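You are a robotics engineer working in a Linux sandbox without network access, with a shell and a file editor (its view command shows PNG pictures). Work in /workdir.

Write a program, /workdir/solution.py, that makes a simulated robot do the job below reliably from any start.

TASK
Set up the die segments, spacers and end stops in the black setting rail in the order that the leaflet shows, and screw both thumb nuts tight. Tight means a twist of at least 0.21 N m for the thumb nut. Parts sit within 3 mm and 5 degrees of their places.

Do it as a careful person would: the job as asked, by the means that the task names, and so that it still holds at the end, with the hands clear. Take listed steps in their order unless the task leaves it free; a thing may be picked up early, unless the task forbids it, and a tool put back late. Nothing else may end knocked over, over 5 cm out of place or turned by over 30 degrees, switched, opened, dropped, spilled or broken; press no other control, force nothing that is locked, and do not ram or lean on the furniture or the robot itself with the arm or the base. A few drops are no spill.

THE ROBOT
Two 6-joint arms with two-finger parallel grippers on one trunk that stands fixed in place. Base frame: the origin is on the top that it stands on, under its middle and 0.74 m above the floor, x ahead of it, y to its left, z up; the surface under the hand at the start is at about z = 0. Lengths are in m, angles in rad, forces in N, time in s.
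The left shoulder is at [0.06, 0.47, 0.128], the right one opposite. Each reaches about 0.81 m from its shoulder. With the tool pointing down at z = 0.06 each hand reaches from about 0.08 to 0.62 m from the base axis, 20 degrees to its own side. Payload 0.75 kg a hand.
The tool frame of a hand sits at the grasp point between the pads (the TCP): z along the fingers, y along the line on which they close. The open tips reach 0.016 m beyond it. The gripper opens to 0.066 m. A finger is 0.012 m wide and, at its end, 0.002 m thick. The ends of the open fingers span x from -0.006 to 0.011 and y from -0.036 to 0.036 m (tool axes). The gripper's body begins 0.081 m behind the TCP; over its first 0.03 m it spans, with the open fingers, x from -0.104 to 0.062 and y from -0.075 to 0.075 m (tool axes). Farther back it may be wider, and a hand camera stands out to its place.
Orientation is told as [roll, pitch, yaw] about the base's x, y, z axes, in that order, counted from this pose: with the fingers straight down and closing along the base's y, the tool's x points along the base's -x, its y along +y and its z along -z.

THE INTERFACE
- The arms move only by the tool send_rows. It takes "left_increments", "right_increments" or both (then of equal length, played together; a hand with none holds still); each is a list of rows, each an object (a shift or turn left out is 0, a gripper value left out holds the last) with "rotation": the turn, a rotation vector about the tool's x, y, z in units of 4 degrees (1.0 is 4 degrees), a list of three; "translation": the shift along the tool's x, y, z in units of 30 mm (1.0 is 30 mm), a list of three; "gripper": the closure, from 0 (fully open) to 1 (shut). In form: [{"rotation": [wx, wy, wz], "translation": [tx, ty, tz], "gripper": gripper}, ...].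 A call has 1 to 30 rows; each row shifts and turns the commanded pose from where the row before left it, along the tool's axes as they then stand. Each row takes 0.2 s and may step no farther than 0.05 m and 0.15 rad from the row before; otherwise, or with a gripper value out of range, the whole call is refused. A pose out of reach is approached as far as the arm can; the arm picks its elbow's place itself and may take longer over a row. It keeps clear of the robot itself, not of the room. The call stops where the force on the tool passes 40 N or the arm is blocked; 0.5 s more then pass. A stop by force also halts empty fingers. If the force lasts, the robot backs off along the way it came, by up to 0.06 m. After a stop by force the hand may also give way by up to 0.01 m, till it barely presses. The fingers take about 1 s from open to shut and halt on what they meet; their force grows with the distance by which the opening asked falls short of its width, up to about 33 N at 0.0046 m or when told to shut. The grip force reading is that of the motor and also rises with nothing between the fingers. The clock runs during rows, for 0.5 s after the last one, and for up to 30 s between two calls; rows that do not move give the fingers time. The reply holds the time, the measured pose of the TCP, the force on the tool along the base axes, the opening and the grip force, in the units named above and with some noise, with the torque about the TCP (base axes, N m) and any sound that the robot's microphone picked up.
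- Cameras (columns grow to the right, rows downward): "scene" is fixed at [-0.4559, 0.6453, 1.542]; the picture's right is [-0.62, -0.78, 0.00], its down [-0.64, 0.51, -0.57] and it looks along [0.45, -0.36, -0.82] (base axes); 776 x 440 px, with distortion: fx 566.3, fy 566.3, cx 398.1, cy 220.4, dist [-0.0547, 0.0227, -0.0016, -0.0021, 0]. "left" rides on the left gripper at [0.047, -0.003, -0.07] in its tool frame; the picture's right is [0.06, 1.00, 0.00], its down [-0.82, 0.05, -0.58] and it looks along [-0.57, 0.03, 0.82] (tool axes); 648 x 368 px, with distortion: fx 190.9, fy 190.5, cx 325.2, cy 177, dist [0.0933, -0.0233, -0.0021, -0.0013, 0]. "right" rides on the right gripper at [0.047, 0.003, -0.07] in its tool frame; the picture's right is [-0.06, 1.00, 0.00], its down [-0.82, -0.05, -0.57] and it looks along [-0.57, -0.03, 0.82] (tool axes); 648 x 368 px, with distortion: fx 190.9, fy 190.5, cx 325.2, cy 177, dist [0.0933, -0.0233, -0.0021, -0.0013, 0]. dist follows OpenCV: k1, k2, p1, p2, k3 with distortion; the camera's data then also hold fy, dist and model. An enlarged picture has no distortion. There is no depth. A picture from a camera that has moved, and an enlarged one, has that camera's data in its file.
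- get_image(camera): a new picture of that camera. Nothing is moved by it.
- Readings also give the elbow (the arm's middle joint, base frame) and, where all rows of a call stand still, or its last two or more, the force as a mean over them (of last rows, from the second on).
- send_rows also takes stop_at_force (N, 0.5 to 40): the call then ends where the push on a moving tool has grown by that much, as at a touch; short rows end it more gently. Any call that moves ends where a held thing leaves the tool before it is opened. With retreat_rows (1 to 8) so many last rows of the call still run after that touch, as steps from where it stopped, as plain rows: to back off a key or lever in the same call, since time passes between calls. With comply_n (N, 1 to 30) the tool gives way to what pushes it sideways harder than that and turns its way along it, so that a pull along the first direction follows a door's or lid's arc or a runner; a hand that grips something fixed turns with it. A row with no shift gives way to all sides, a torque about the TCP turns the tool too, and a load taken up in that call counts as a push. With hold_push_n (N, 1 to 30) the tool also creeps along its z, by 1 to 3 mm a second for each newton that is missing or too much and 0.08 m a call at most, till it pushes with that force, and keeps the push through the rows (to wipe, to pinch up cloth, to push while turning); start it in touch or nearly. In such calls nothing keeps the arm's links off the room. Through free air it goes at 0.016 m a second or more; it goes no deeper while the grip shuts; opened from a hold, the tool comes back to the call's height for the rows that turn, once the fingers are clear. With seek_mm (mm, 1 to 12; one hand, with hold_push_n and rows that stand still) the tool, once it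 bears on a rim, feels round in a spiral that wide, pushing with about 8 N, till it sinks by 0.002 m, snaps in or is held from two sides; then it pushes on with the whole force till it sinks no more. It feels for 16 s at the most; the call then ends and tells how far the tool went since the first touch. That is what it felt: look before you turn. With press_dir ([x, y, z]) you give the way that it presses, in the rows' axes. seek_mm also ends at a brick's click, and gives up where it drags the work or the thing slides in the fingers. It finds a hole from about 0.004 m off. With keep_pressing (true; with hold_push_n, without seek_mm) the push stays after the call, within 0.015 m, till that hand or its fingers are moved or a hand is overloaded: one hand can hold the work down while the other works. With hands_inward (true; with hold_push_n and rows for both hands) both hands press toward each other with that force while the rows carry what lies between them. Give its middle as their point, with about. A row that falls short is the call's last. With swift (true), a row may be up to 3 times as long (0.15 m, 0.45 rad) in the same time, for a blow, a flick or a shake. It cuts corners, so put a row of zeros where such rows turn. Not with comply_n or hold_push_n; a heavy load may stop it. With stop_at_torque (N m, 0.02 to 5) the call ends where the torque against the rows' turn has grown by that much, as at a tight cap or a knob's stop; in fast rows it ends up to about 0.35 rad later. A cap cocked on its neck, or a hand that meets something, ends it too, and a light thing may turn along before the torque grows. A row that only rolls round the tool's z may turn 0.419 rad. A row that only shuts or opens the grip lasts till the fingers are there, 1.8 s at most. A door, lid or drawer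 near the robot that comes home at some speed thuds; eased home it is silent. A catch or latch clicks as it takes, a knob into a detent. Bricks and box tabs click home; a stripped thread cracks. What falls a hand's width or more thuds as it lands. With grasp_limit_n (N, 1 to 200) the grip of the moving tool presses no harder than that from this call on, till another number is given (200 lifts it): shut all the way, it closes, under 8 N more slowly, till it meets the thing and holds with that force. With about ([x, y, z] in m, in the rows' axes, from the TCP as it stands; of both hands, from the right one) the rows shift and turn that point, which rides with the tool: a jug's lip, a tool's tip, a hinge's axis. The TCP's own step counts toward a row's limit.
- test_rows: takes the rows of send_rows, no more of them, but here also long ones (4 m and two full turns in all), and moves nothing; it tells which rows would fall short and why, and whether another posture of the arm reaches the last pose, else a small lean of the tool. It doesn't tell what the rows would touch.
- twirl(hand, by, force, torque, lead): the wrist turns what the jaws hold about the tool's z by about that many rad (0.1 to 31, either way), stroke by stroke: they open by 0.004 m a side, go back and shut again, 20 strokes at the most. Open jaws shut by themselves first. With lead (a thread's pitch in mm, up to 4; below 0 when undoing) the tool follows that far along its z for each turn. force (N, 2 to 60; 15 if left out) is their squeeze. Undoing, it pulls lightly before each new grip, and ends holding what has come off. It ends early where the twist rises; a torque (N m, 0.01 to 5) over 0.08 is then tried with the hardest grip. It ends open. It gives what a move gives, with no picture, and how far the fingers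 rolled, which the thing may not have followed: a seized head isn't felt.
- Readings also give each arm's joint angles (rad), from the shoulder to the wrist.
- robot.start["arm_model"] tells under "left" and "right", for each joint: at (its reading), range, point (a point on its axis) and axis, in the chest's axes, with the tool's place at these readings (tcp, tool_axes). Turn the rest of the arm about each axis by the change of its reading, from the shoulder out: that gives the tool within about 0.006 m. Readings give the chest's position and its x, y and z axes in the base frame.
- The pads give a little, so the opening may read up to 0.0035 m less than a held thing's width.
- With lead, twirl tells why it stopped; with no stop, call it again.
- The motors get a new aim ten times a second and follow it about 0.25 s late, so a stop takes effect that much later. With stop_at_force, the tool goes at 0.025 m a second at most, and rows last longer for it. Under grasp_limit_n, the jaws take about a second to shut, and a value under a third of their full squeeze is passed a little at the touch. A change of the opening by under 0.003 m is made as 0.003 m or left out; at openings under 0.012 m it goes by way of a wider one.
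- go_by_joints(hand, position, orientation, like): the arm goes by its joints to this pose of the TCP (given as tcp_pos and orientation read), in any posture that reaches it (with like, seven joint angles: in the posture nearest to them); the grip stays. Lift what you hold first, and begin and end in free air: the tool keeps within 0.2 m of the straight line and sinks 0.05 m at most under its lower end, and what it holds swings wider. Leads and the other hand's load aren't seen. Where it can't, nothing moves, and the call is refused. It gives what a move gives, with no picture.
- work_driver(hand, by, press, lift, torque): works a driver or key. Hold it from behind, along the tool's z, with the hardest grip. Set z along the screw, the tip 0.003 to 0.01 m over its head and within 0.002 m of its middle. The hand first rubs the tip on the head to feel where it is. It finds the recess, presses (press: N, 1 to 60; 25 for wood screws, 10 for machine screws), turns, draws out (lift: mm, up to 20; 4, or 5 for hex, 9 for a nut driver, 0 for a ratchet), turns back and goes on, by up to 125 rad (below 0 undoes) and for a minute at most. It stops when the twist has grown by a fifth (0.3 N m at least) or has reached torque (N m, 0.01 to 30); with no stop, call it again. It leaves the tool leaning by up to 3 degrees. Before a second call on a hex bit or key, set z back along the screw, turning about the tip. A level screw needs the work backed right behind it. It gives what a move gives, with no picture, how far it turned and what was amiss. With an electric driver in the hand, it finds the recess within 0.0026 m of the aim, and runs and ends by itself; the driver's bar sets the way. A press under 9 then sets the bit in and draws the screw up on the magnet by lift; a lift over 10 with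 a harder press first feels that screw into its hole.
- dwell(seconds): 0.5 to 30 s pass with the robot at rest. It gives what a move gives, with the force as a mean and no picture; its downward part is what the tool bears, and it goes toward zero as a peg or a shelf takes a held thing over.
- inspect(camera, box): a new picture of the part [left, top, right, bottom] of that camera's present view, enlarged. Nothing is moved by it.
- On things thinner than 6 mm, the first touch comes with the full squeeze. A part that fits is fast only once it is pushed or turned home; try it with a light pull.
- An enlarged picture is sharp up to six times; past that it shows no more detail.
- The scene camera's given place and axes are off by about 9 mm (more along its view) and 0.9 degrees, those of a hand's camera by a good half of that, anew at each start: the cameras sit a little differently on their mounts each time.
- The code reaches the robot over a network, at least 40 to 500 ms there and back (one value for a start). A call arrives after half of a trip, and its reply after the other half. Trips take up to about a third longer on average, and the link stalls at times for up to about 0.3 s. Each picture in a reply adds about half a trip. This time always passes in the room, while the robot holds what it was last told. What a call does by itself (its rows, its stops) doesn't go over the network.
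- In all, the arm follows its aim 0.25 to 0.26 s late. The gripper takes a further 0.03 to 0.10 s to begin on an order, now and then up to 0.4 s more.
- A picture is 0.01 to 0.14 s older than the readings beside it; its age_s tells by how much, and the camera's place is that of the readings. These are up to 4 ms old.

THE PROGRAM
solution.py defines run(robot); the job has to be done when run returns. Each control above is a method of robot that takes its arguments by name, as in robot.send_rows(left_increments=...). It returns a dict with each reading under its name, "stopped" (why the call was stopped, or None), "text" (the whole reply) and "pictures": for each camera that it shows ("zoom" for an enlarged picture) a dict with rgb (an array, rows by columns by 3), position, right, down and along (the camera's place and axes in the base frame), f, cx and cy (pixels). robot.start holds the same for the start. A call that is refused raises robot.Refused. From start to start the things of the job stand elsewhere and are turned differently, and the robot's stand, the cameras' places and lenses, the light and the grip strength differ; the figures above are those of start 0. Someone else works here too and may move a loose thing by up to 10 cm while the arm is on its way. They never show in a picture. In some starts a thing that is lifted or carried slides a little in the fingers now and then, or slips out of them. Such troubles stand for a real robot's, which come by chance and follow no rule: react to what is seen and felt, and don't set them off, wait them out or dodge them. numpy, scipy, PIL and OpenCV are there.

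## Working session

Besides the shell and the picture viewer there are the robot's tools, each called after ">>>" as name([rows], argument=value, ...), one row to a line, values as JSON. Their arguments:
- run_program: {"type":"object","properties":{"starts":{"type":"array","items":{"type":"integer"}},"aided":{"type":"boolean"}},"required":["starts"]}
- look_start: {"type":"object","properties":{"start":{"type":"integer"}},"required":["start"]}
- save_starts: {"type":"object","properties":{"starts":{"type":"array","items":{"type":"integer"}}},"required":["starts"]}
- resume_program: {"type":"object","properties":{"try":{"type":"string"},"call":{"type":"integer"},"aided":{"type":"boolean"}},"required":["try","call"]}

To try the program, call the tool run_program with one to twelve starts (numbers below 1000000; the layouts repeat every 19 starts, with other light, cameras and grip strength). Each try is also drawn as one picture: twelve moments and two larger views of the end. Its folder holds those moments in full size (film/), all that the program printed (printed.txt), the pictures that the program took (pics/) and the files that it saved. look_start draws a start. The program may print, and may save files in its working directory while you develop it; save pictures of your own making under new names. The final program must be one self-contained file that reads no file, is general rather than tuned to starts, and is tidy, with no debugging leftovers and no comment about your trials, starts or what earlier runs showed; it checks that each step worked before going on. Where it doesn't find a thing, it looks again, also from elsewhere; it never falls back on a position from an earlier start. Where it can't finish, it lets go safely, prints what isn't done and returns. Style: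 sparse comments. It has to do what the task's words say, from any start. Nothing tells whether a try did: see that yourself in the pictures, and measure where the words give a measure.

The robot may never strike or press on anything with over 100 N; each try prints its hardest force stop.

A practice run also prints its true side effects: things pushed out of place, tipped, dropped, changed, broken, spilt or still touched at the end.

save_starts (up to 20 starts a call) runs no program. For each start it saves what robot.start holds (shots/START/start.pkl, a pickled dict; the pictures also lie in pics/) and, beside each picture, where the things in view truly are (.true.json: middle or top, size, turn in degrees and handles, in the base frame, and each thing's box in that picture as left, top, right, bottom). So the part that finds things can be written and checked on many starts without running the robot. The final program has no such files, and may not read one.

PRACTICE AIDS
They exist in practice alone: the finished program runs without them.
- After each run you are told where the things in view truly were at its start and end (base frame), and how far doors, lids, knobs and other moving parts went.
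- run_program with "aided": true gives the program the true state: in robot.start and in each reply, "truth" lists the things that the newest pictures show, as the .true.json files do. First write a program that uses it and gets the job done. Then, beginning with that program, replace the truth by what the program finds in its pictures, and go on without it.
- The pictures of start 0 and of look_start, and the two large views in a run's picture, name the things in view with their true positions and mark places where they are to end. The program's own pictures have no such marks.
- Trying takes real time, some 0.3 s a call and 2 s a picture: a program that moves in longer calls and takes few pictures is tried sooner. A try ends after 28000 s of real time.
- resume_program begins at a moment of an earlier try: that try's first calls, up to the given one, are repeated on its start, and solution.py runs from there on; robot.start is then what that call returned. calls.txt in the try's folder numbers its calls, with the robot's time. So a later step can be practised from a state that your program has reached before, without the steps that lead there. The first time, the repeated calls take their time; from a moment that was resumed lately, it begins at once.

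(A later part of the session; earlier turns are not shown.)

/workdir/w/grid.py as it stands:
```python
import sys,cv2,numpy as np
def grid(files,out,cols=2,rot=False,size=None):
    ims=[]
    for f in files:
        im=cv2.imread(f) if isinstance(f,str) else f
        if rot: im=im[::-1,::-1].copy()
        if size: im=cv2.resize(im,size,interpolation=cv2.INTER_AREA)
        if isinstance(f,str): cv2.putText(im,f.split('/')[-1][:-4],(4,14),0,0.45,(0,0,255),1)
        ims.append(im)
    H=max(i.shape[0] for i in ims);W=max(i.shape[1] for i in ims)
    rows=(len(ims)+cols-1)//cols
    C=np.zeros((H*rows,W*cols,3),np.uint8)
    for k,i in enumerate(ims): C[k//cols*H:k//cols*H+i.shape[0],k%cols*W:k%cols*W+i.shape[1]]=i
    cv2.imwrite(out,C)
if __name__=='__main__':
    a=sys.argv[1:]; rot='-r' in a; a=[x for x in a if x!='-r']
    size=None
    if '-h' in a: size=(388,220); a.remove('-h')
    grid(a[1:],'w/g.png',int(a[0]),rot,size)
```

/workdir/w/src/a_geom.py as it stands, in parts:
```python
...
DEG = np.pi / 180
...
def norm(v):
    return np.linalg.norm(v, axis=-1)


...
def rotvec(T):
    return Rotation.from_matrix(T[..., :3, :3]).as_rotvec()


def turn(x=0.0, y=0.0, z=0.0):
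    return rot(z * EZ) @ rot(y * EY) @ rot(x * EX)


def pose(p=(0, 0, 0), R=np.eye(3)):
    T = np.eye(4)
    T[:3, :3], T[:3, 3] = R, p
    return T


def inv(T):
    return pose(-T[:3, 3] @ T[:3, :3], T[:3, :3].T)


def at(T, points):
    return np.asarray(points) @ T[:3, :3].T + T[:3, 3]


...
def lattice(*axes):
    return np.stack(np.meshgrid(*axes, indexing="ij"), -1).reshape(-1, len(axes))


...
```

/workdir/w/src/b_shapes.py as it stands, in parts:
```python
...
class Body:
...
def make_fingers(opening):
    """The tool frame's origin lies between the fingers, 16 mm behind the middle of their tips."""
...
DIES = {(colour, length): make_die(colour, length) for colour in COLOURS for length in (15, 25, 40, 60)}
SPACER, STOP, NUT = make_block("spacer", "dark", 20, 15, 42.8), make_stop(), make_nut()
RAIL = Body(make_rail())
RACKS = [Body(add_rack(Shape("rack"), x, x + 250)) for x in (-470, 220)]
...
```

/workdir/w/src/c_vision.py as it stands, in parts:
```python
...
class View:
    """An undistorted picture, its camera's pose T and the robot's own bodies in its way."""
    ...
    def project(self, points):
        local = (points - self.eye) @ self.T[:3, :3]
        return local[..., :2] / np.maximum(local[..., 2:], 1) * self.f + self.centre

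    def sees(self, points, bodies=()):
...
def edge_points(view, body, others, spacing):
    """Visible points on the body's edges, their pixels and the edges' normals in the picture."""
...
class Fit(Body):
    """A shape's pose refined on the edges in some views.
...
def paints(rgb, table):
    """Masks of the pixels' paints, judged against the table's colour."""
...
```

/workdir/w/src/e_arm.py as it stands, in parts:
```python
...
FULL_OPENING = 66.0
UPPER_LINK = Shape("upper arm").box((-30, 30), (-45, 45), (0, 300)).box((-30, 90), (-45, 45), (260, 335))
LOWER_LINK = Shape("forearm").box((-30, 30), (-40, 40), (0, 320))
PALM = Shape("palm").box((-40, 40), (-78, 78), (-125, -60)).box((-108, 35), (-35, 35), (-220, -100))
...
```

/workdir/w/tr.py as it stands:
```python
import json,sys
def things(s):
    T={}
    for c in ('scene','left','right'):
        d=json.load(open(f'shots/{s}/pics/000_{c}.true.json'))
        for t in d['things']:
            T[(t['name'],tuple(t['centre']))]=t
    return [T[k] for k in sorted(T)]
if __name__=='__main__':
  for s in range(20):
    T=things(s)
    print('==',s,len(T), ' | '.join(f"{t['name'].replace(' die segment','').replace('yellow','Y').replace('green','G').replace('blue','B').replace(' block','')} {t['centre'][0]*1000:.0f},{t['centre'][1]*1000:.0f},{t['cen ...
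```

```bash
cd /workdir; for s in 4 8 10 12 14 16; do echo == $s; grep -v '^$' runs/008_start$s/printed.txt | grep -v '^fx' ; done; du -sh runs; df -h . | tail -1
```

```text
== 4
left [1.4 0.9 0.9 0.6 0.9 2.4 0.7 1.3 0.8 1.1 0.7] 
 x [ 0.2 -0.4  0.  -0.1  0.7  0.1  0.   0.2 -0.6  1.1  0.2  0.7 -1.  -0.
  0.4  1.   0.6  0.4  0.1 -0.1 -0.1  0.4 -0.4] 
 tool in flange [ 3.18 -0.84  0.36  0.23 -0.02  0.07] rail [368.9 -24.    1.9] 40.91829490661621 3.728705606
right [4.8 0.6 1.6 1.1 1.3 1.3 1.7 1.8 1.9 0.6 1. ] 
 x [-0.1 -0.1  0.   0.5 -0.5  0.3  0.   0.4  0.2 -0.9  0.8  1.3  0.5  0.6
 -0.   0.8 -0.2  0.6  0.2  0.2 -0.   0.4  0.6] 
 tool in flange [ 4.47 -0.17 -0.04 -0.11 -0.04  0.39] rail [ 3.581e+02 -3.540e+01 -2.000e-01] 78.66980814933777 7.128736717
1798103972.1834633 218.13410258293152 10.861057425 52
== 8
left [0.8 1.4 1.6 0.6 2.9 1.5 1.6 2.  1.4 1.4 0.5] 
 x [-0.   0.1  0.   0.8  1.  -0.2 -0.   0.5 -0.2  1.6  0.2 -0.1  0.8 -0.5
 -0.2 -0.5  0.2 -0.  -0.  -0.4 -0.2  0.3 -0.3] 
 tool in flange [ 3.91  0.72  0.09  0.07  0.03 -0.25] rail [369.6 -18.8   1.4] 42.87665510177612 3.888546411
right [1.4 0.9 1.  1.1 2.6 1.4 2.6 5.3 2.1 1.3 6.8] 
 x [ 0.1  0.2  0.   0.6  0.   0.1  0.   0.   1.   0.7  0.1  0.8  0.2 -0.
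 -0.1  0.6 -0.7  0.4 -0.1 -0.2 -0.2 -0.4  1.2] 
 tool in flange [ 4.2   0.18 -0.73 -0.07 -0.2  -0.03] rail [351.2 -25.2  -2.2] 83.32517170906067 7.312790471
1798103971.8458207 206.2248797416687 10.588604686 53
== 10
left [0.7 0.2 0.8 0.8 2.5 2.  2.5 2.7 2.2 1.  2.3] 
 x [ 0.1  0.3  0.1 -0.3  0.5 -0.  -0.   0.2  0.1  0.4  1.1 -0.   1.1 -0.4
  0.2 -0.3  0.3  0.   0.4 -0.1  0.   0.1 -0.3] 
 tool in flange [ 4.15 -0.62  0.39  0.13 -0.1   0.11] rail [304.3  21.3  -0.4] 41.57826471328735 3.98899425
right [1.3 1.3 1.2 0.6 2.2 1.4 2.3 4.4 1.1 0.8 1. ] 
 x [-0.3 -0.3  0.  -1.6  0.1 -0.5 -0.  -1.  -0.8  1.2  0.6 -1.2 -1.4 -0.3
  0.4 -0.6  0.1 -0.6 -0.2 -0.3  0.  -0.   0.1] 
 tool in flange [ 4.32 -0.   -0.09 -0.2  -0.26 -0.78] rail [296.8  27.3   0.7] 79.87416887283325 7.421714607
1798103973.3278027 216.26634311676025 10.908754339 54
== 12
left [1.9 1.2 9.5 1.5 1.3 1.5 1.3 3.6 1.9 1.4 0.7] 
 x [ 0.2 -0.1  0.  -1.1  0.1 -0.1 -0.  -0.9 -0.8  0.  -0.2 -0.6  0.2  1.5
 -0.  -1.1  0.4 -0.4  0.1 -0.1 -0.5 -0.4  0. ] 
 tool in flange [ 3.14 -0.08  0.32  0.03 -0.06 -0.5 ] rail [365.3 -30.2   1.9] 36.32225465774536 4.128381015
right [0.7 0.9 1.4 0.6 2.  1.6 1.3 1.5 1.9 0.6 0.7] 
 x [-0.1 -0.   0.   1.  -0.4 -0.  -0.   0.8  0.6 -0.4 -0.2 -0.2  0.4 -0.6
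 -0.9 -0.  -0.4 -0.1 -0.2 -0.4  0.5  0.4  0.4] 
 tool in flange [ 4.13 -0.2  -0.35 -0.26 -0.05  0.13] rail [361.8 -32.4  -1.3] 71.25020003318787 7.664535119
1798103989.3950956 187.16688776016235 11.317924335 54
== 14
left [0.8 1.3 1.1 1.  2.6 1.9 1.2 2.5 2.  1.9 7.6] 
 x [-0.3  0.4  0.1  0.  -0.2 -0.3 -0.   0.   1.5 -0.5 -0.5 -1.5  0.3 -0.4
 -1.  -0.6 -0.7 -0.7  0.3 -0.1  0.4 -0.5 -0.9] 
 tool in flange [ 2.98 -0.3   0.35  0.03 -0.17  0.1 ] rail [309.4  17.2  -4.1] 40.7848801612854 3.991560255
right [1.1 1.1 2.  1.4 1.4 0.9 2.  0.9 0.7 1.3 0.7] 
 x [ 0.4  0.3  0.  -0.4  0.3  0.3  0.  -0.4 -0.   1.6  0.2  1.9 -0.4  0.8
 -0.2  0.2  0.5  0.9  0.3 -0.  -0.2  0.2  0.1] 
 tool in flange [ 4.15 -0.26 -0.44 -0.08 -0.08  0.07] rail [296.4  29.8  -1.2] 81.94703817367554 7.455943607
1798103988.8268008 231.8214783668518 11.302164045 54
== 16
left [1.  0.9 1.5 0.9 1.2 1.  0.7 1.9 0.7 0.9 0.5] 
 x [-0.2 -0.1  0.  -0.6  0.1 -0.1 -0.  -0.7  0.7 -0.4 -0.4 -0.5 -1.3 -0.2
  1.  -0.1 -0.2 -0.2 -0.  -0.1  0.5  0.1 -0.4] 
 tool in flange [ 3.56 -0.8   0.29  0.17 -0.19  0.01] rail [259.8 -32.9  -0.3] 45.5051429271698 3.870385503
right [1.5 1.5 1.9 1.3 3.1 1.3 1.3 4.7 1.3 1.4 6.3] 
 x [ 0.4  0.4  0.   1.2 -0.2  0.3  0.   0.8  0.3  0.7 -0.5  1.7  0.5  0.5
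 -0.9  0.2  0.9  0.8 -0.3 -0.3  0.6 -0.4  0.8] 
 tool in flange [ 4.62  0.25 -0.43 -0.1  -0.06 -0.06] rail [257.1 -25.9  -1.6] 89.77880382537842 7.328955843
1798103975.7517784 248.13414525985718 11.125280288 54
883M	runs
/dev/vda        252G  2.3G   79G   3% /
```

View /workdir/runs/008_start16/film.png

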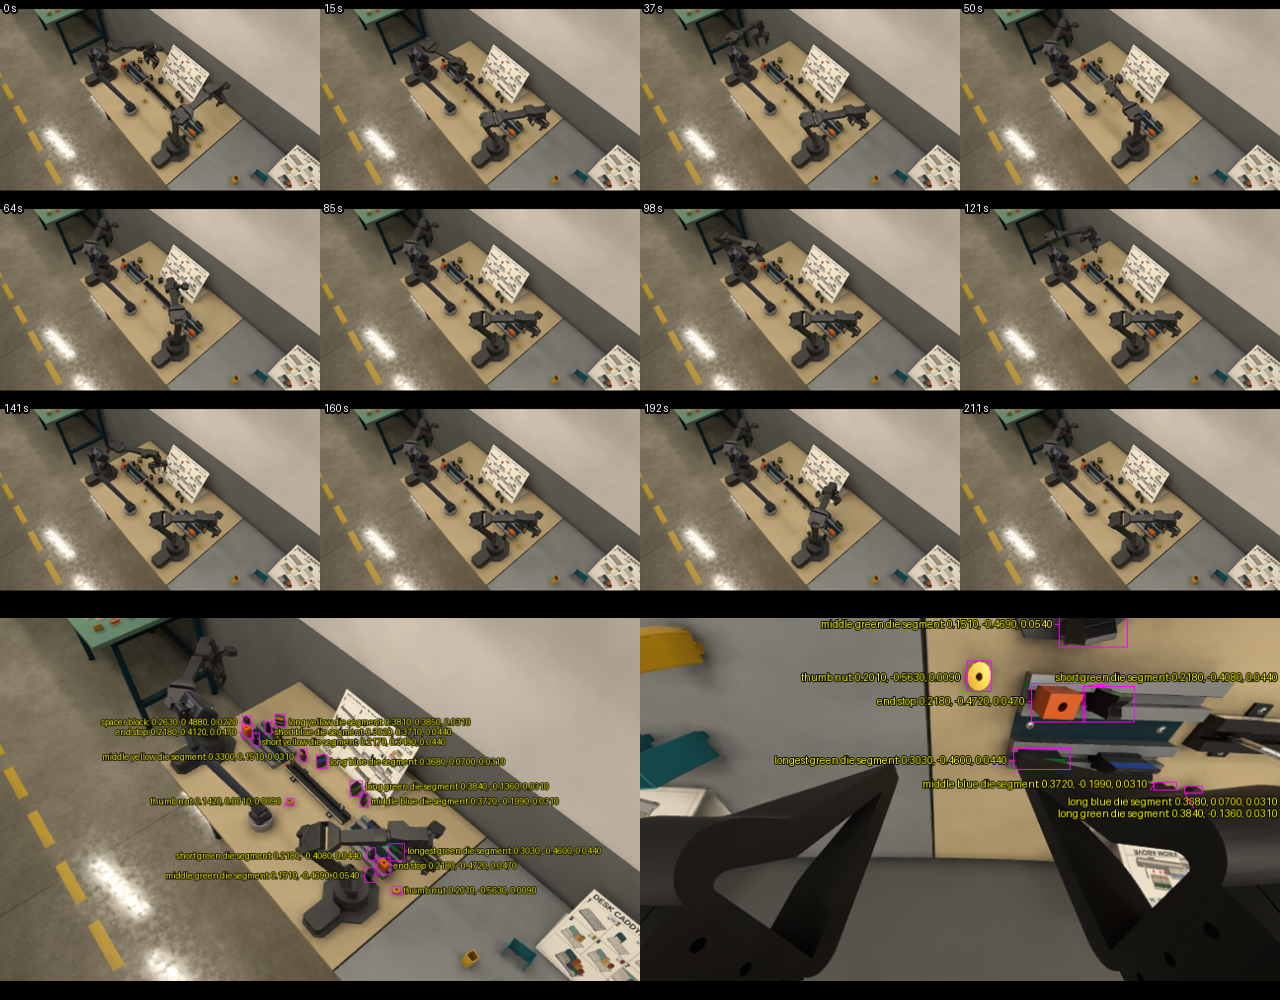

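```bash
cd /workdir && cat > w/lib.py <<'E'
import glob,pickle,sys,time
sys.path.insert(0,'/workdir/w')
from grid import grid
for _f in sorted(glob.glob('/workdir/w/src/*.py')):
    exec(compile(open(_f).read(),_f,'exec'))
np.set_printoptions(suppress=True,linewidth=170,precision=2)
cv2.setNumThreads(1)
def unpack(d,valid):
    v=View.__new__(View)
    v.rgb=cv2.imdecode(d['rgb'],1); v.f=d['f']; v.centre=d['centre']; v.size=d['size']; v.valid=valid if d['wide'] else None
    v.T=d['T']; v.q=d['q']; v.table=d['table']
    S={'upper arm':UPPER_LINK,'forearm':LOWER_LINK,'palm':PALM}
    v.screens=[Body(S[n] if n in S else make_fingers(d.get('opening',66)),T,m) for n,T,m in d['screens']]
    return v
LEN={'short':15,'middle':25,'long':40,'longest':60}
def shape_of(name):
    w=name.split()
    if w[0] in LEN: return DIES[w[1],LEN[w[0]]]
    return {'spacer':SPACER,'end':STOP,'thumb':NUT}.get(w[0])
def load(s):
    f=sorted(glob.glob(f'/workdir/runs/*_start{s}/survey.pkl'))[-1]
    D=pickle.load(open(f,'rb'))
    D['wide']=[[unpack(d,D['valid']) for d in l] for l in D['wide']]
    D['zoom']=[unpack(d,D['valid']) for d in D['zoom']]
    D['things']=[(shape_of(t['name']),at(D['W'],np.array(t['centre'])*1000),t) for t in D['truth'] if shape_of(t['name'])]
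    return D
def draw(v,bodies,col=(0,255,255),im=None,gamma=0.7,others=()):
    if im is None: im=(255*(v.rgb[...,::-1]/255.)**gamma).astype(np.uint8).copy()
    for b in bodies:
        p,uv,n=edge_points(v,b,[o for o in others if o is not b],3)
        for u in uv: im[int(round(u[1])),int(round(u[0]))]=col
    return im
E
cat > w/s1.py <<'E'
exec(open('w/lib.py').read())
D=load(int(sys.argv[1]))
print(D['truth'][0], [t for t in D['truth'] if t['name']=='leaflet'])
grid([draw(v,[],gamma=1)[::-1,::-1] for v in D['wide'][int(sys.argv[2])][:12]],'w/g.png',3)
E
python3 w/s1.py 4 1
```

```text
{'name': 'end stop', 'centre': [0.317, 0.412, 0.047], 'size': [0.036, 0.026, 0.054], 'yaw': -90.0, 'tilt': 0, 'foot_top_z': [0.02, 0.074]} [{'name': 'leaflet', 'centre': [0.604, -0.115, 0.133], 'size': [0.42, 0.193, 0.265], 'yaw': -95.0, 'tilt': 0, 'foot_top_z': [0.0, 0.265]}]
```

View /workdir/w/g.png

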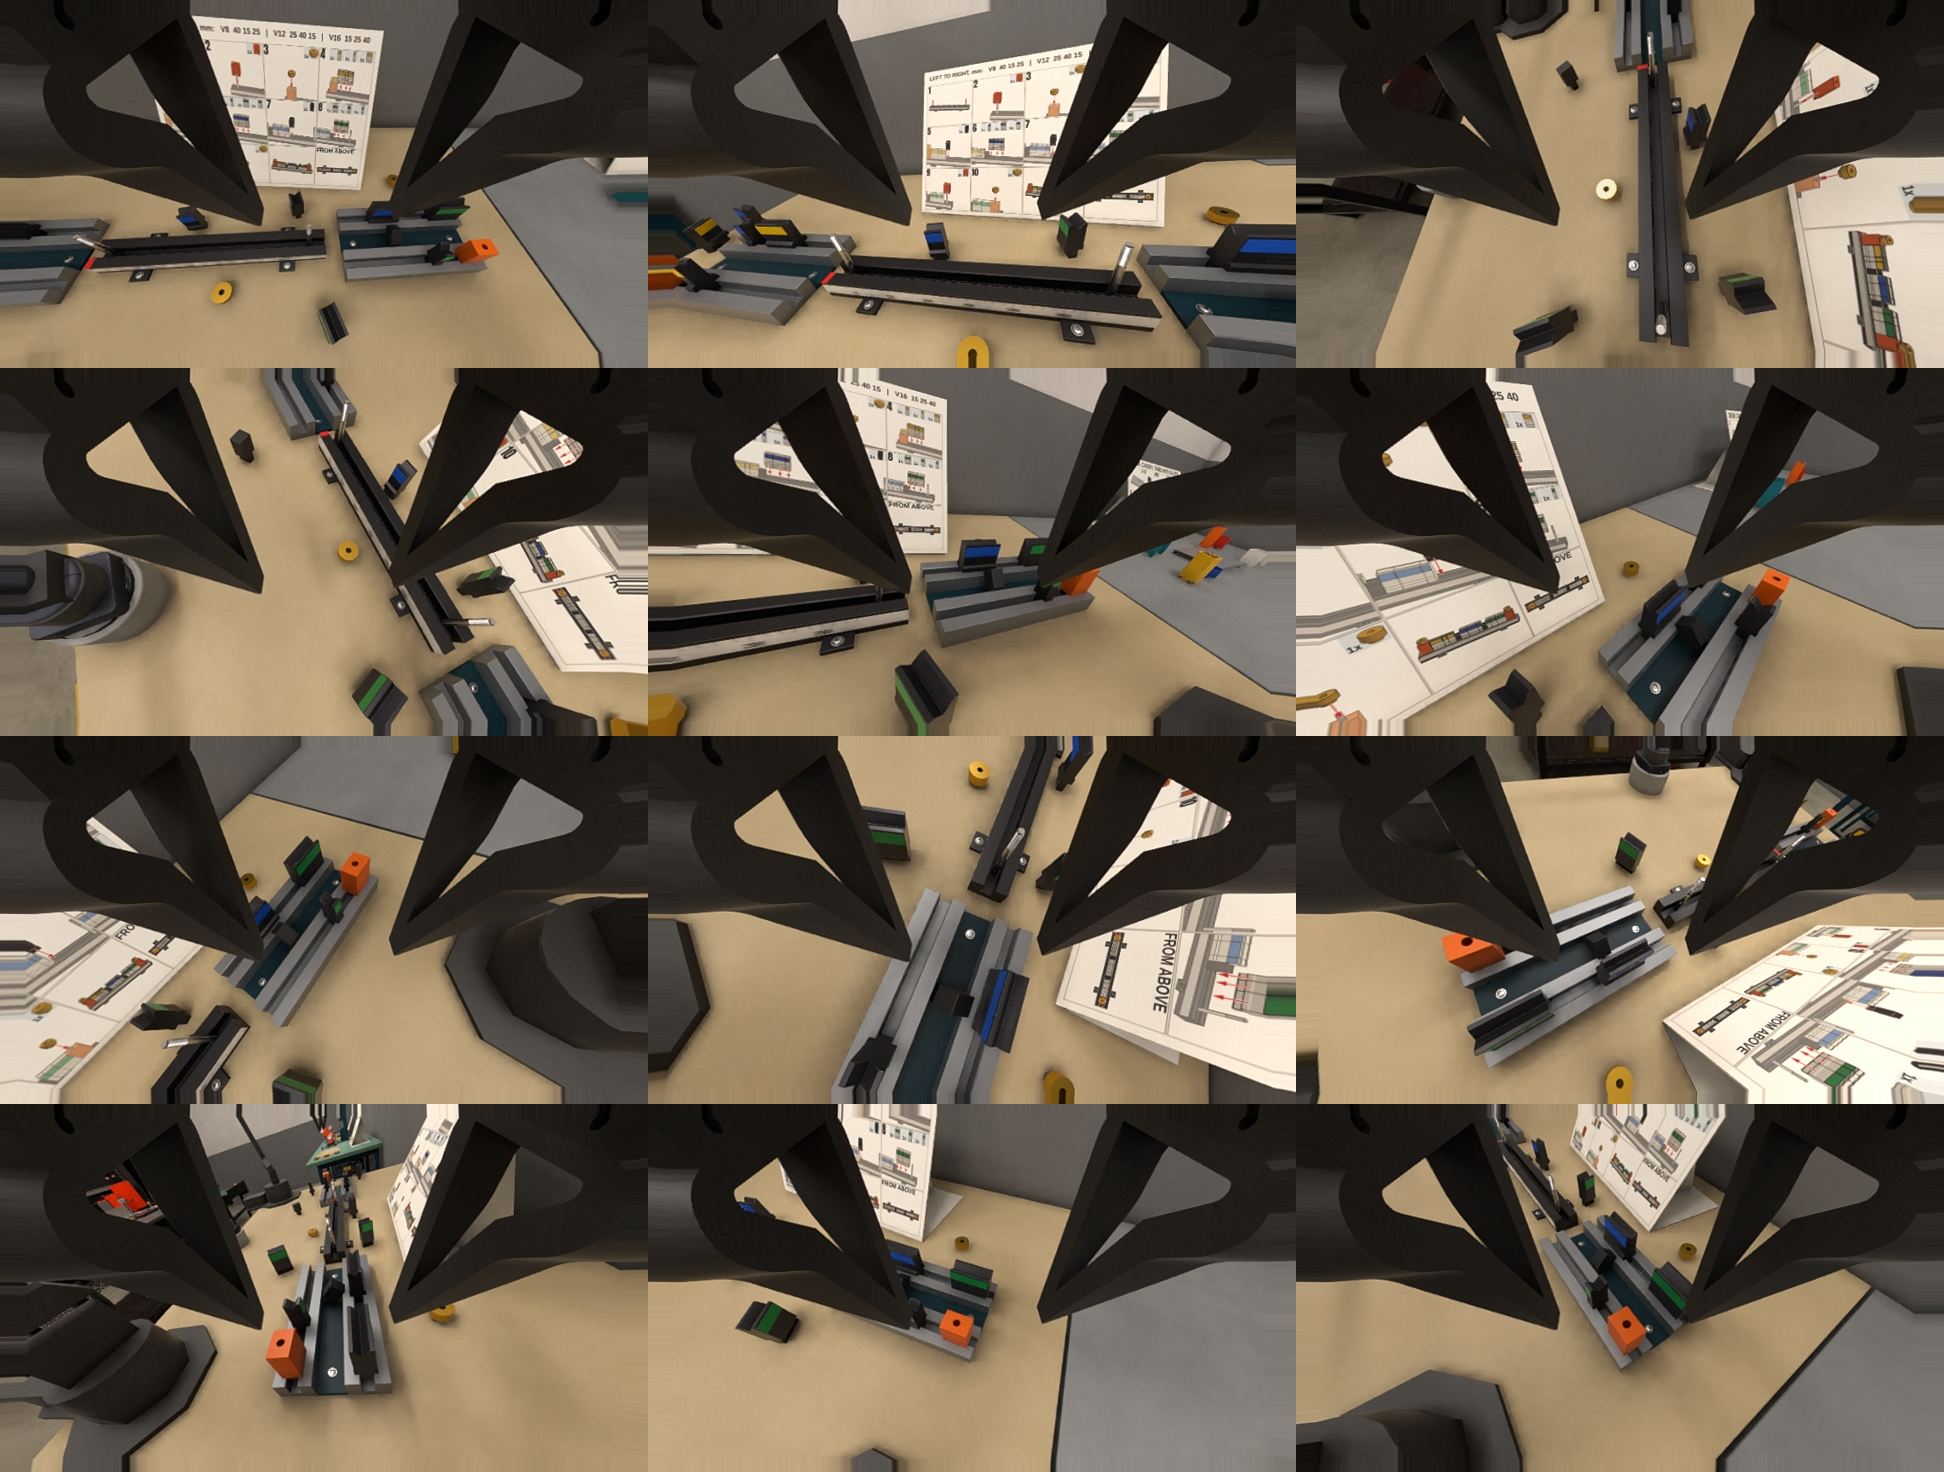

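```bash
cd /workdir && cat > w/s2.py <<'E'
exec(open('w/lib.py').read())
ims=[]; out={}
for s in (0,4,8,10,12,14,16):
    D=load(s); B=[]
    for sh,c,t in D['things']:
        if t['tilt']>3: print(s,t); continue
        B.append(Body(sh,pose((c[0],c[1],t['foot_top_z'][0]*1000),turn(z=(t['yaw']+90)*DEG))))
    E=[];S=[];F=[]
    for b in B:
        vs=[v for v in D['zoom'] if norm(v.project(b.middle)-v.size/2)<60]
        f=Fit(b.shape,b.T,vs,[RAIL,*RACKS]+[o for o in B if o is not b],[5]*3+[.1]*3,(4,2,1,.6))
        E.append(np.r_[f.middle-b.middle,rotvec(f.T@inv(b.T))/DEG]); S.append((b.shape.name[:9],len(vs),f.count,round(float(f.support),2))); F.append((b.shape.name,f.T))
    out[s]=F
    E=np.array(E); print(s,'rms',np.sqrt((E**2).mean(0)),'max',abs(E).max(0)); print('   ',' '.join(f'{a[0][0]}{a[0].split()[1][:2]}:{a[1]}:{a[3]}' for a in S))
pickle.dump(out,open('w/ref.pkl','wb'))
E
python3 w/s2.py
```

```text
0 {'name': 'middle blue die segment', 'centre': [0.352, -0.242, 0.027], 'size': [0.025, 0.026, 0.061], 'yaw': 26.0, 'tilt': 65, 'foot_top_z': [0.0, 0.054]}
0 {'name': 'long green die segment', 'centre': [0.446, -0.114, 0.013], 'size': [0.04, 0.026, 0.061], 'yaw': -112.0, 'tilt': 92, 'foot_top_z': [-0.001, 0.027]}
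0 rms [0.37 0.46 0.5  0.35 0.19 0.36] max [0.71 0.87 0.9  1.07 0.34 0.9 ]Traceback (most recent call last):
  File "/workdir/w/s2.py", line 14, in <module>
    E=np.array(E); print(s,'rms',np.sqrt((E**2).mean(0)),'max',abs(E).max(0)); print('   ',' '.join(f'{a[0][0]}{a[0].split()[1][:2]}:{a[1]}:{a[3]}' for a in S))
                                                                                           ~~~~~~~~^^^^^^^^^^^^^^^^^^^^^^^^^^^^^^^^^^^^^^^^^^^^^^^^^^^^^^^^^^^^
  File "/workdir/w/s2.py", line 14, in <genexpr>
    E=np.array(E); print(s,'rms',np.sqrt((E**2).mean(0)),'max',abs(E).max(0)); print('   ',' '.join(f'{a[0][0]}{a[0].split()[1][:2]}:{a[1]}:{a[3]}' for a in S))
                                                                                                                ~~~~~~~~~~~~^^^
IndexError: list index out of range
```

```bash
cd /workdir && sed -i "s/{a\[0\].split()\[1\]\[:2\]}/{(a[0]+' _').split()[1][:2]}/" w/s2.py && python3 w/s2.py
```

```text
0 {'name': 'middle blue die segment', 'centre': [0.352, -0.242, 0.027], 'size': [0.025, 0.026, 0.061], 'yaw': 26.0, 'tilt': 65, 'foot_top_z': [0.0, 0.054]}
0 {'name': 'long green die segment', 'centre': [0.446, -0.114, 0.013], 'size': [0.04, 0.026, 0.061], 'yaw': -112.0, 'tilt': 92, 'foot_top_z': [-0.001, 0.027]}
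0 rms [0.37 0.46 0.5  0.35 0.19 0.36] max [0.71 0.87 0.9  1.07 0.34 0.9 ]
    est:3:0.87 y40:3:0.76 y15:3:0.79 y25:3:0.9 s_:3:0.83 b40:3:0.81 b15:3:0.69 s_:3:0.71 g15:3:0.6 g25:3:0.68 est:3:0.84 tnu:3:0.86 tnu:2:0.64 b60:3:0.82 g60:3:0.73 y60:3:0.81
4 {'name': 'spacer block', 'centre': [0.36, -0.349, 0.026], 'size': [0.02, 0.026, 0.043], 'yaw': 90.0, 'tilt': 40, 'foot_top_z': [0.001, 0.05]}
4 rms [0.33 0.44 0.35 0.14 0.19 0.31] max [0.9  0.78 0.55 0.29 0.55 0.64]
    est:3:0.82 y40:3:0.81 y15:3:0.87 y25:3:0.89 s_:3:0.8 b25:2:0.89 b40:3:0.85 b15:3:0.82 g15:3:0.77 g25:3:0.78 g40:3:0.79 est:3:0.9 tnu:3:0.8 tnu:2:0.9 g60:3:0.72 y60:3:0.85 b60:3:0.64
8 rms [0.33 0.57 0.39 0.18 0.16 0.33] max [0.79 1.06 1.03 0.41 0.37 0.79]
    est:3:0.88 y40:3:0.78 y15:3:0.82 y25:3:0.87 s_:3:0.64 b25:3:0.77 b40:3:0.76 b15:3:0.75 s_:3:0.75 g15:3:0.68 g25:3:0.76 g40:2:0.73 est:3:0.74 tnu:3:0.76 tnu:3:0.73 y60:3:0.8 g60:3:0.74 b60:3:0.67
10 {'name': 'long green die segment', 'centre': [0.413, -0.078, 0.013], 'size': [0.04, 0.026, 0.061], 'yaw': -95.0, 'tilt': 92, 'foot_top_z': [-0.001, 0.027]}
10 rms [0.45 0.45 0.47 0.24 0.26 0.28] max [0.76 0.75 0.8  0.52 0.62 0.67]
    est:3:0.69 y40:3:0.74 y15:3:0.75 y25:2:0.83 s_:3:0.61 b25:3:0.83 b40:3:0.62 b15:3:0.62 s_:3:0.57 g15:3:0.73 g25:3:0.74 est:3:0.81 tnu:3:0.84 tnu:3:0.7 b60:3:0.79 g60:3:0.61 y60:3:0.63
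12 {'name': 'long blue die segment', 'centre': [0.263, 0.089, 0.012], 'size': [0.04, 0.026, 0.061], 'yaw': 90.0, 'tilt': 95, 'foot_top_z': [-0.003, 0.028]}
12 {'name': 'spacer block', 'centre': [0.263, -0.172, 0.01], 'size': [0.02, 0.026, 0.043], 'yaw': 73.0, 'tilt': 90, 'foot_top_z': [0.0, 0.02]}
12 rms [0.3  0.35 0.29 0.22 0.14 0.39] max [0.52 0.6  0.62 0.44 0.33 1.15]
    est:3:0.83 y40:3:0.81 y15:3:0.68 y25:3:0.77 s_:3:0.64 b25:3:0.83 b15:3:0.76 g15:3:0.75 g25:3:0.81 g40:3:0.74 est:3:0.9 tnu:3:0.76 tnu:3:0.83 b60:3:0.74 g60:3:0.75 y60:3:0.84
14 {'name': 'spacer block', 'centre': [0.365, -0.174, 0.01], 'size': [0.02, 0.026, 0.043], 'yaw': -123.0, 'tilt': 90, 'foot_top_z': [0.0, 0.02]}
14 rms [0.54 0.47 0.51 0.29 0.31 0.68] max [1.46 0.89 1.42 0.57 0.7  2.23]
    est:3:0.59 y40:3:0.72 y15:3:0.55 y25:3:0.66 s_:3:0.59 b25:3:0.59 b40:3:0.72 b15:3:0.59 g15:3:0.69 g25:3:0.74 g40:3:0.73 est:3:0.8 tnu:3:0.66 tnu:3:0.7 b60:3:0.69 g60:3:0.77 y60:3:0.76
16 rms [0.34 0.56 0.58 0.21 0.3  0.42] max [0.67 1.36 1.31 0.48 0.76 0.91]
    est:3:0.92 y40:3:0.83 y15:3:0.88 y25:3:0.86 s_:3:0.86 b25:3:0.75 b40:3:0.79 b15:3:0.83 s_:3:0.57 g15:3:0.61 g25:3:0.64 g40:3:0.69 est:3:0.8 tnu:3:0.85 tnu:3:0.9 g60:3:0.58 y60:3:0.86 b60:3:0.81 g25:3:0.66
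```

```bash
cd /workdir && cat > w/s3.py <<'E'
exec(open('w/lib.py').read())
COL={'table':(200,200,200),'yellow':(0,255,255),'orange':(0,100,255),'green':(0,200,0),'blue':(255,50,0),'dark':(0,0,0),'teal':(120,120,0),'white':(255,255,255)}
ims=[]; rs=np.random.RandomState(int(sys.argv[1]))
for s in (0,4,8,10,12,14,16):
    D=load(s); print(s,D['zoom'][0].table,D['zoom'][-1].table)
    for k in rs.choice(len(D['zoom']),4,replace=False):
        v=D['zoom'][k]; im=np.full_like(v.rgb,(160,100,160))
        for n,m in paints(cv2.GaussianBlur(v.rgb,(0,0),1.2),v.table).items(): im[m]=COL[n]
        for i in (v.rgb[...,::-1],im): ims.append(i[::-1,::-1][:,138:510].copy())
grid(ims,'w/g.png',8,size=(200,200))
E
python3 w/s3.py 1
```

```text
0 [157. 137. 103.] [177. 155. 120.]
4 [144. 132. 107.] [178. 153. 115.]
8 [145. 127.  98.] [165. 150. 117.]
10 [131. 113.  88.] [142. 120.  89.]
12 [152. 132. 103.] [143. 128. 103.]
14 [133. 116.  88.] [150. 134. 100.]
16 [146. 123.  90.] [169. 147. 108.]
```

View /workdir/w/g.png

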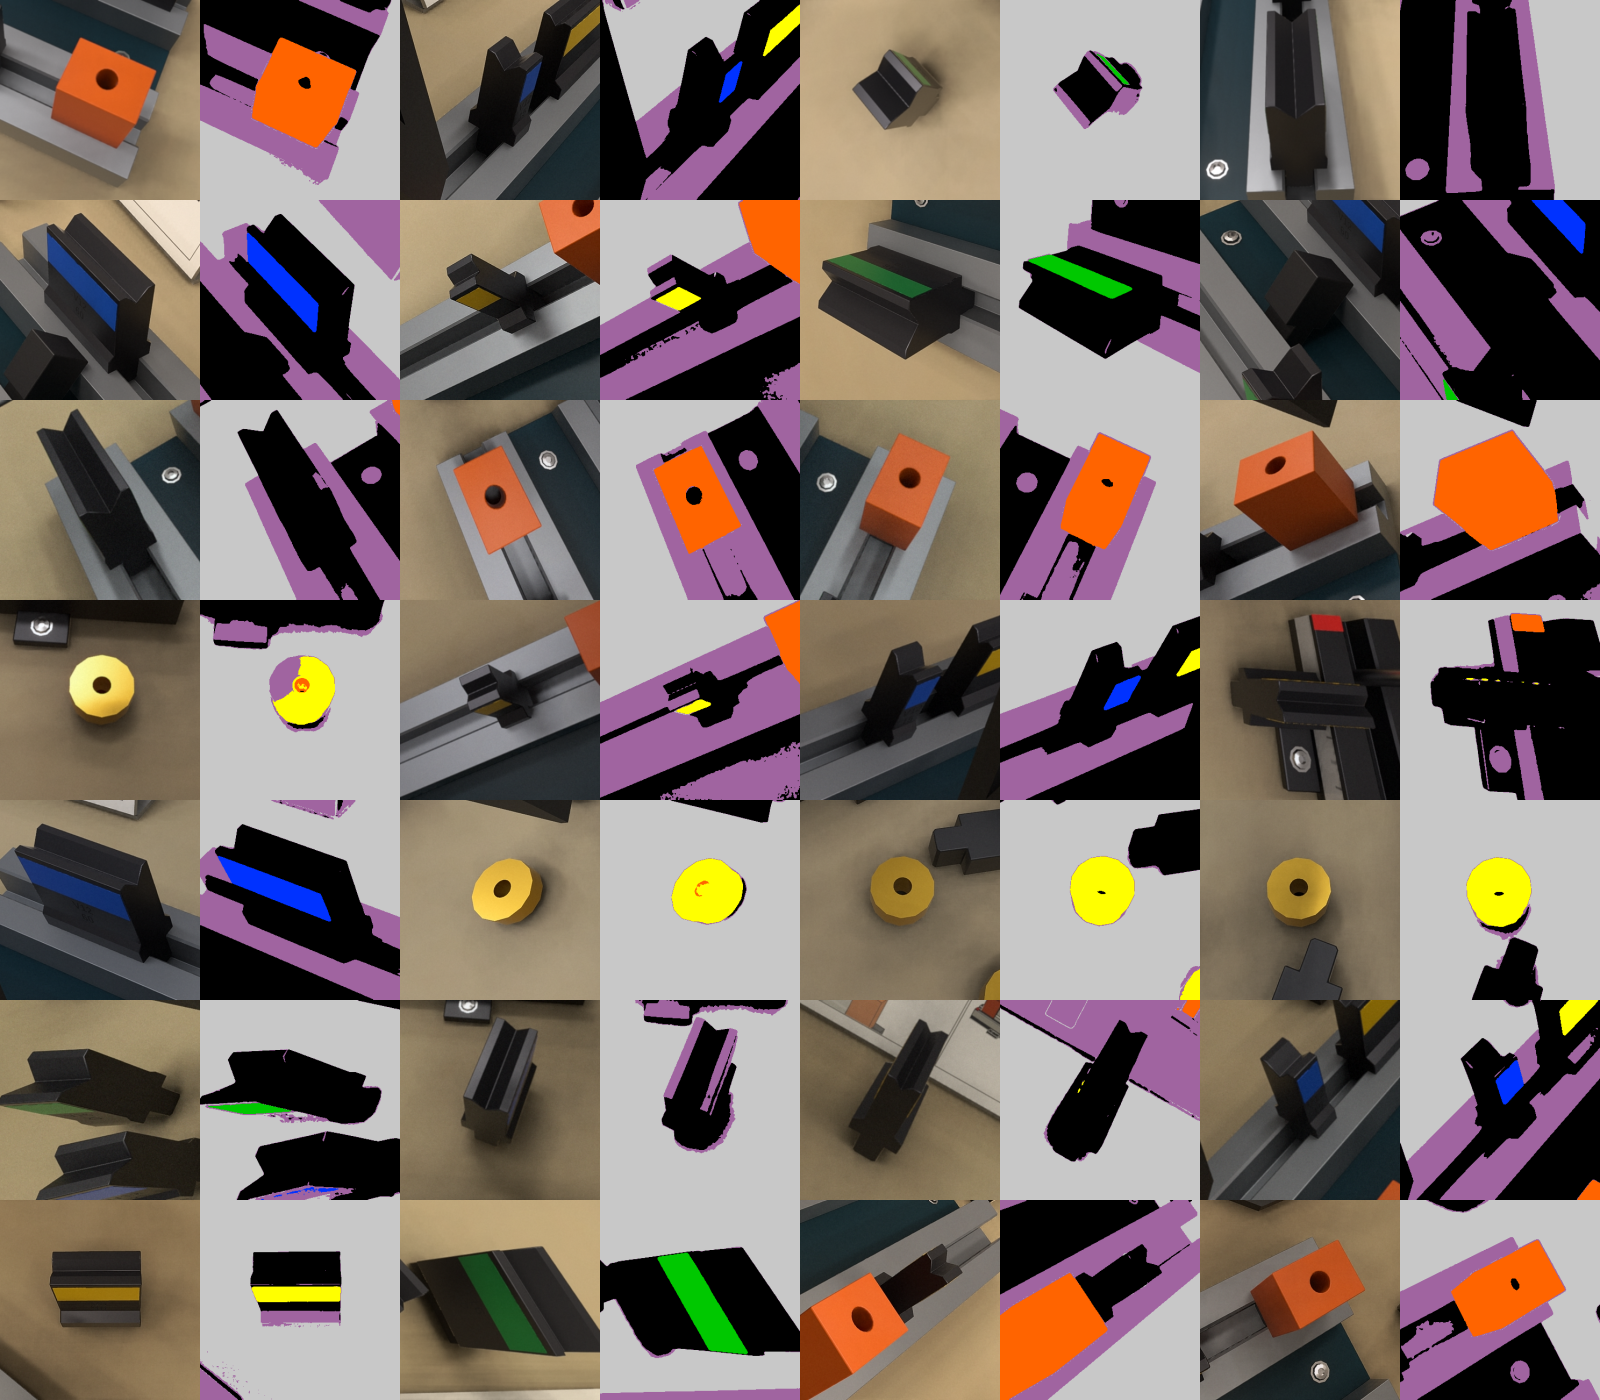

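```bash
cd /workdir && cat > w/s4.py <<'E'
exec(open('w/lib.py').read())
ims=[]
for s in (0,4,8,10,12,14,16):
    D=load(s); print(s,[(at(D['W'],np.array(t['centre'])*1000),t['yaw']) for t in D['truth'] if t['name']=='leaflet'])
    if s in (4,16):
        xs,ys=np.arange(800,-200,-2.),np.arange(800,-800,-2.)
        P=at(D['W'],lattice(xs,ys,[0.])); n=np.zeros(len(P)); t=np.zeros(len(P)); acc=np.zeros((len(P),3))
        for l in D['wide']:
            for v in l[:11]:
                ok=v.sees(P); uv=v.project(P[ok]).round().astype(int); n[ok]+=1; t[ok]+=paints(v.rgb,v.table)['table'][uv[:,1],uv[:,0]]; acc[ok]+=v.rgb[uv[:,1],uv[:,0],::-1]
        sh=(len(xs),len(ys))
        a=cv2.applyColorMap(np.clip(t.reshape(sh)*25,0,255).astype(np.uint8),cv2.COLORMAP_TURBO); b=(acc/(n[:,None]+1e-6)).reshape(*sh,3).astype(np.uint8)
        for i in (a,b): i[::50,::3]=255; i[::3,::50]=255
        ims+=[a,b]
grid(ims,'w/g.png',2)
E
python3 w/s4.py; python3 - <<'E'
import sys; sys.path.insert(0,'/workdir/w')
import os; os.chdir('/workdir')
from tr import things
for s in range(20): print(s,[(t['centre'],t['yaw']) for t in things(s) if t['name']=='leaflet'],end='; ')
E
```

```text
0 [(array([-113.,  255.,  133.]), -87.0)]
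4 [(array([ 85., 244., 133.]), -95.0)]
8 [(array([ 36., 254., 133.]), -90.0)]
10 [(array([  5., 257., 133.]), -90.0)]
12 [(array([ 34., 227., 133.]), -88.0)]
14 [(array([-12., 251., 133.]), -89.0)]
16 [(array([ 27., 262., 133.]), -91.0)]
0 []; 1 []; 2 []; 3 []; 4 [([0.604, -0.115, 0.133], -95.0)]; 5 []; 6 []; 7 []; 8 []; 9 []; 10 []; 11 []; 12 []; 13 []; 14 []; 15 []; 16 []; 17 []; 18 []; 19 []; 
```

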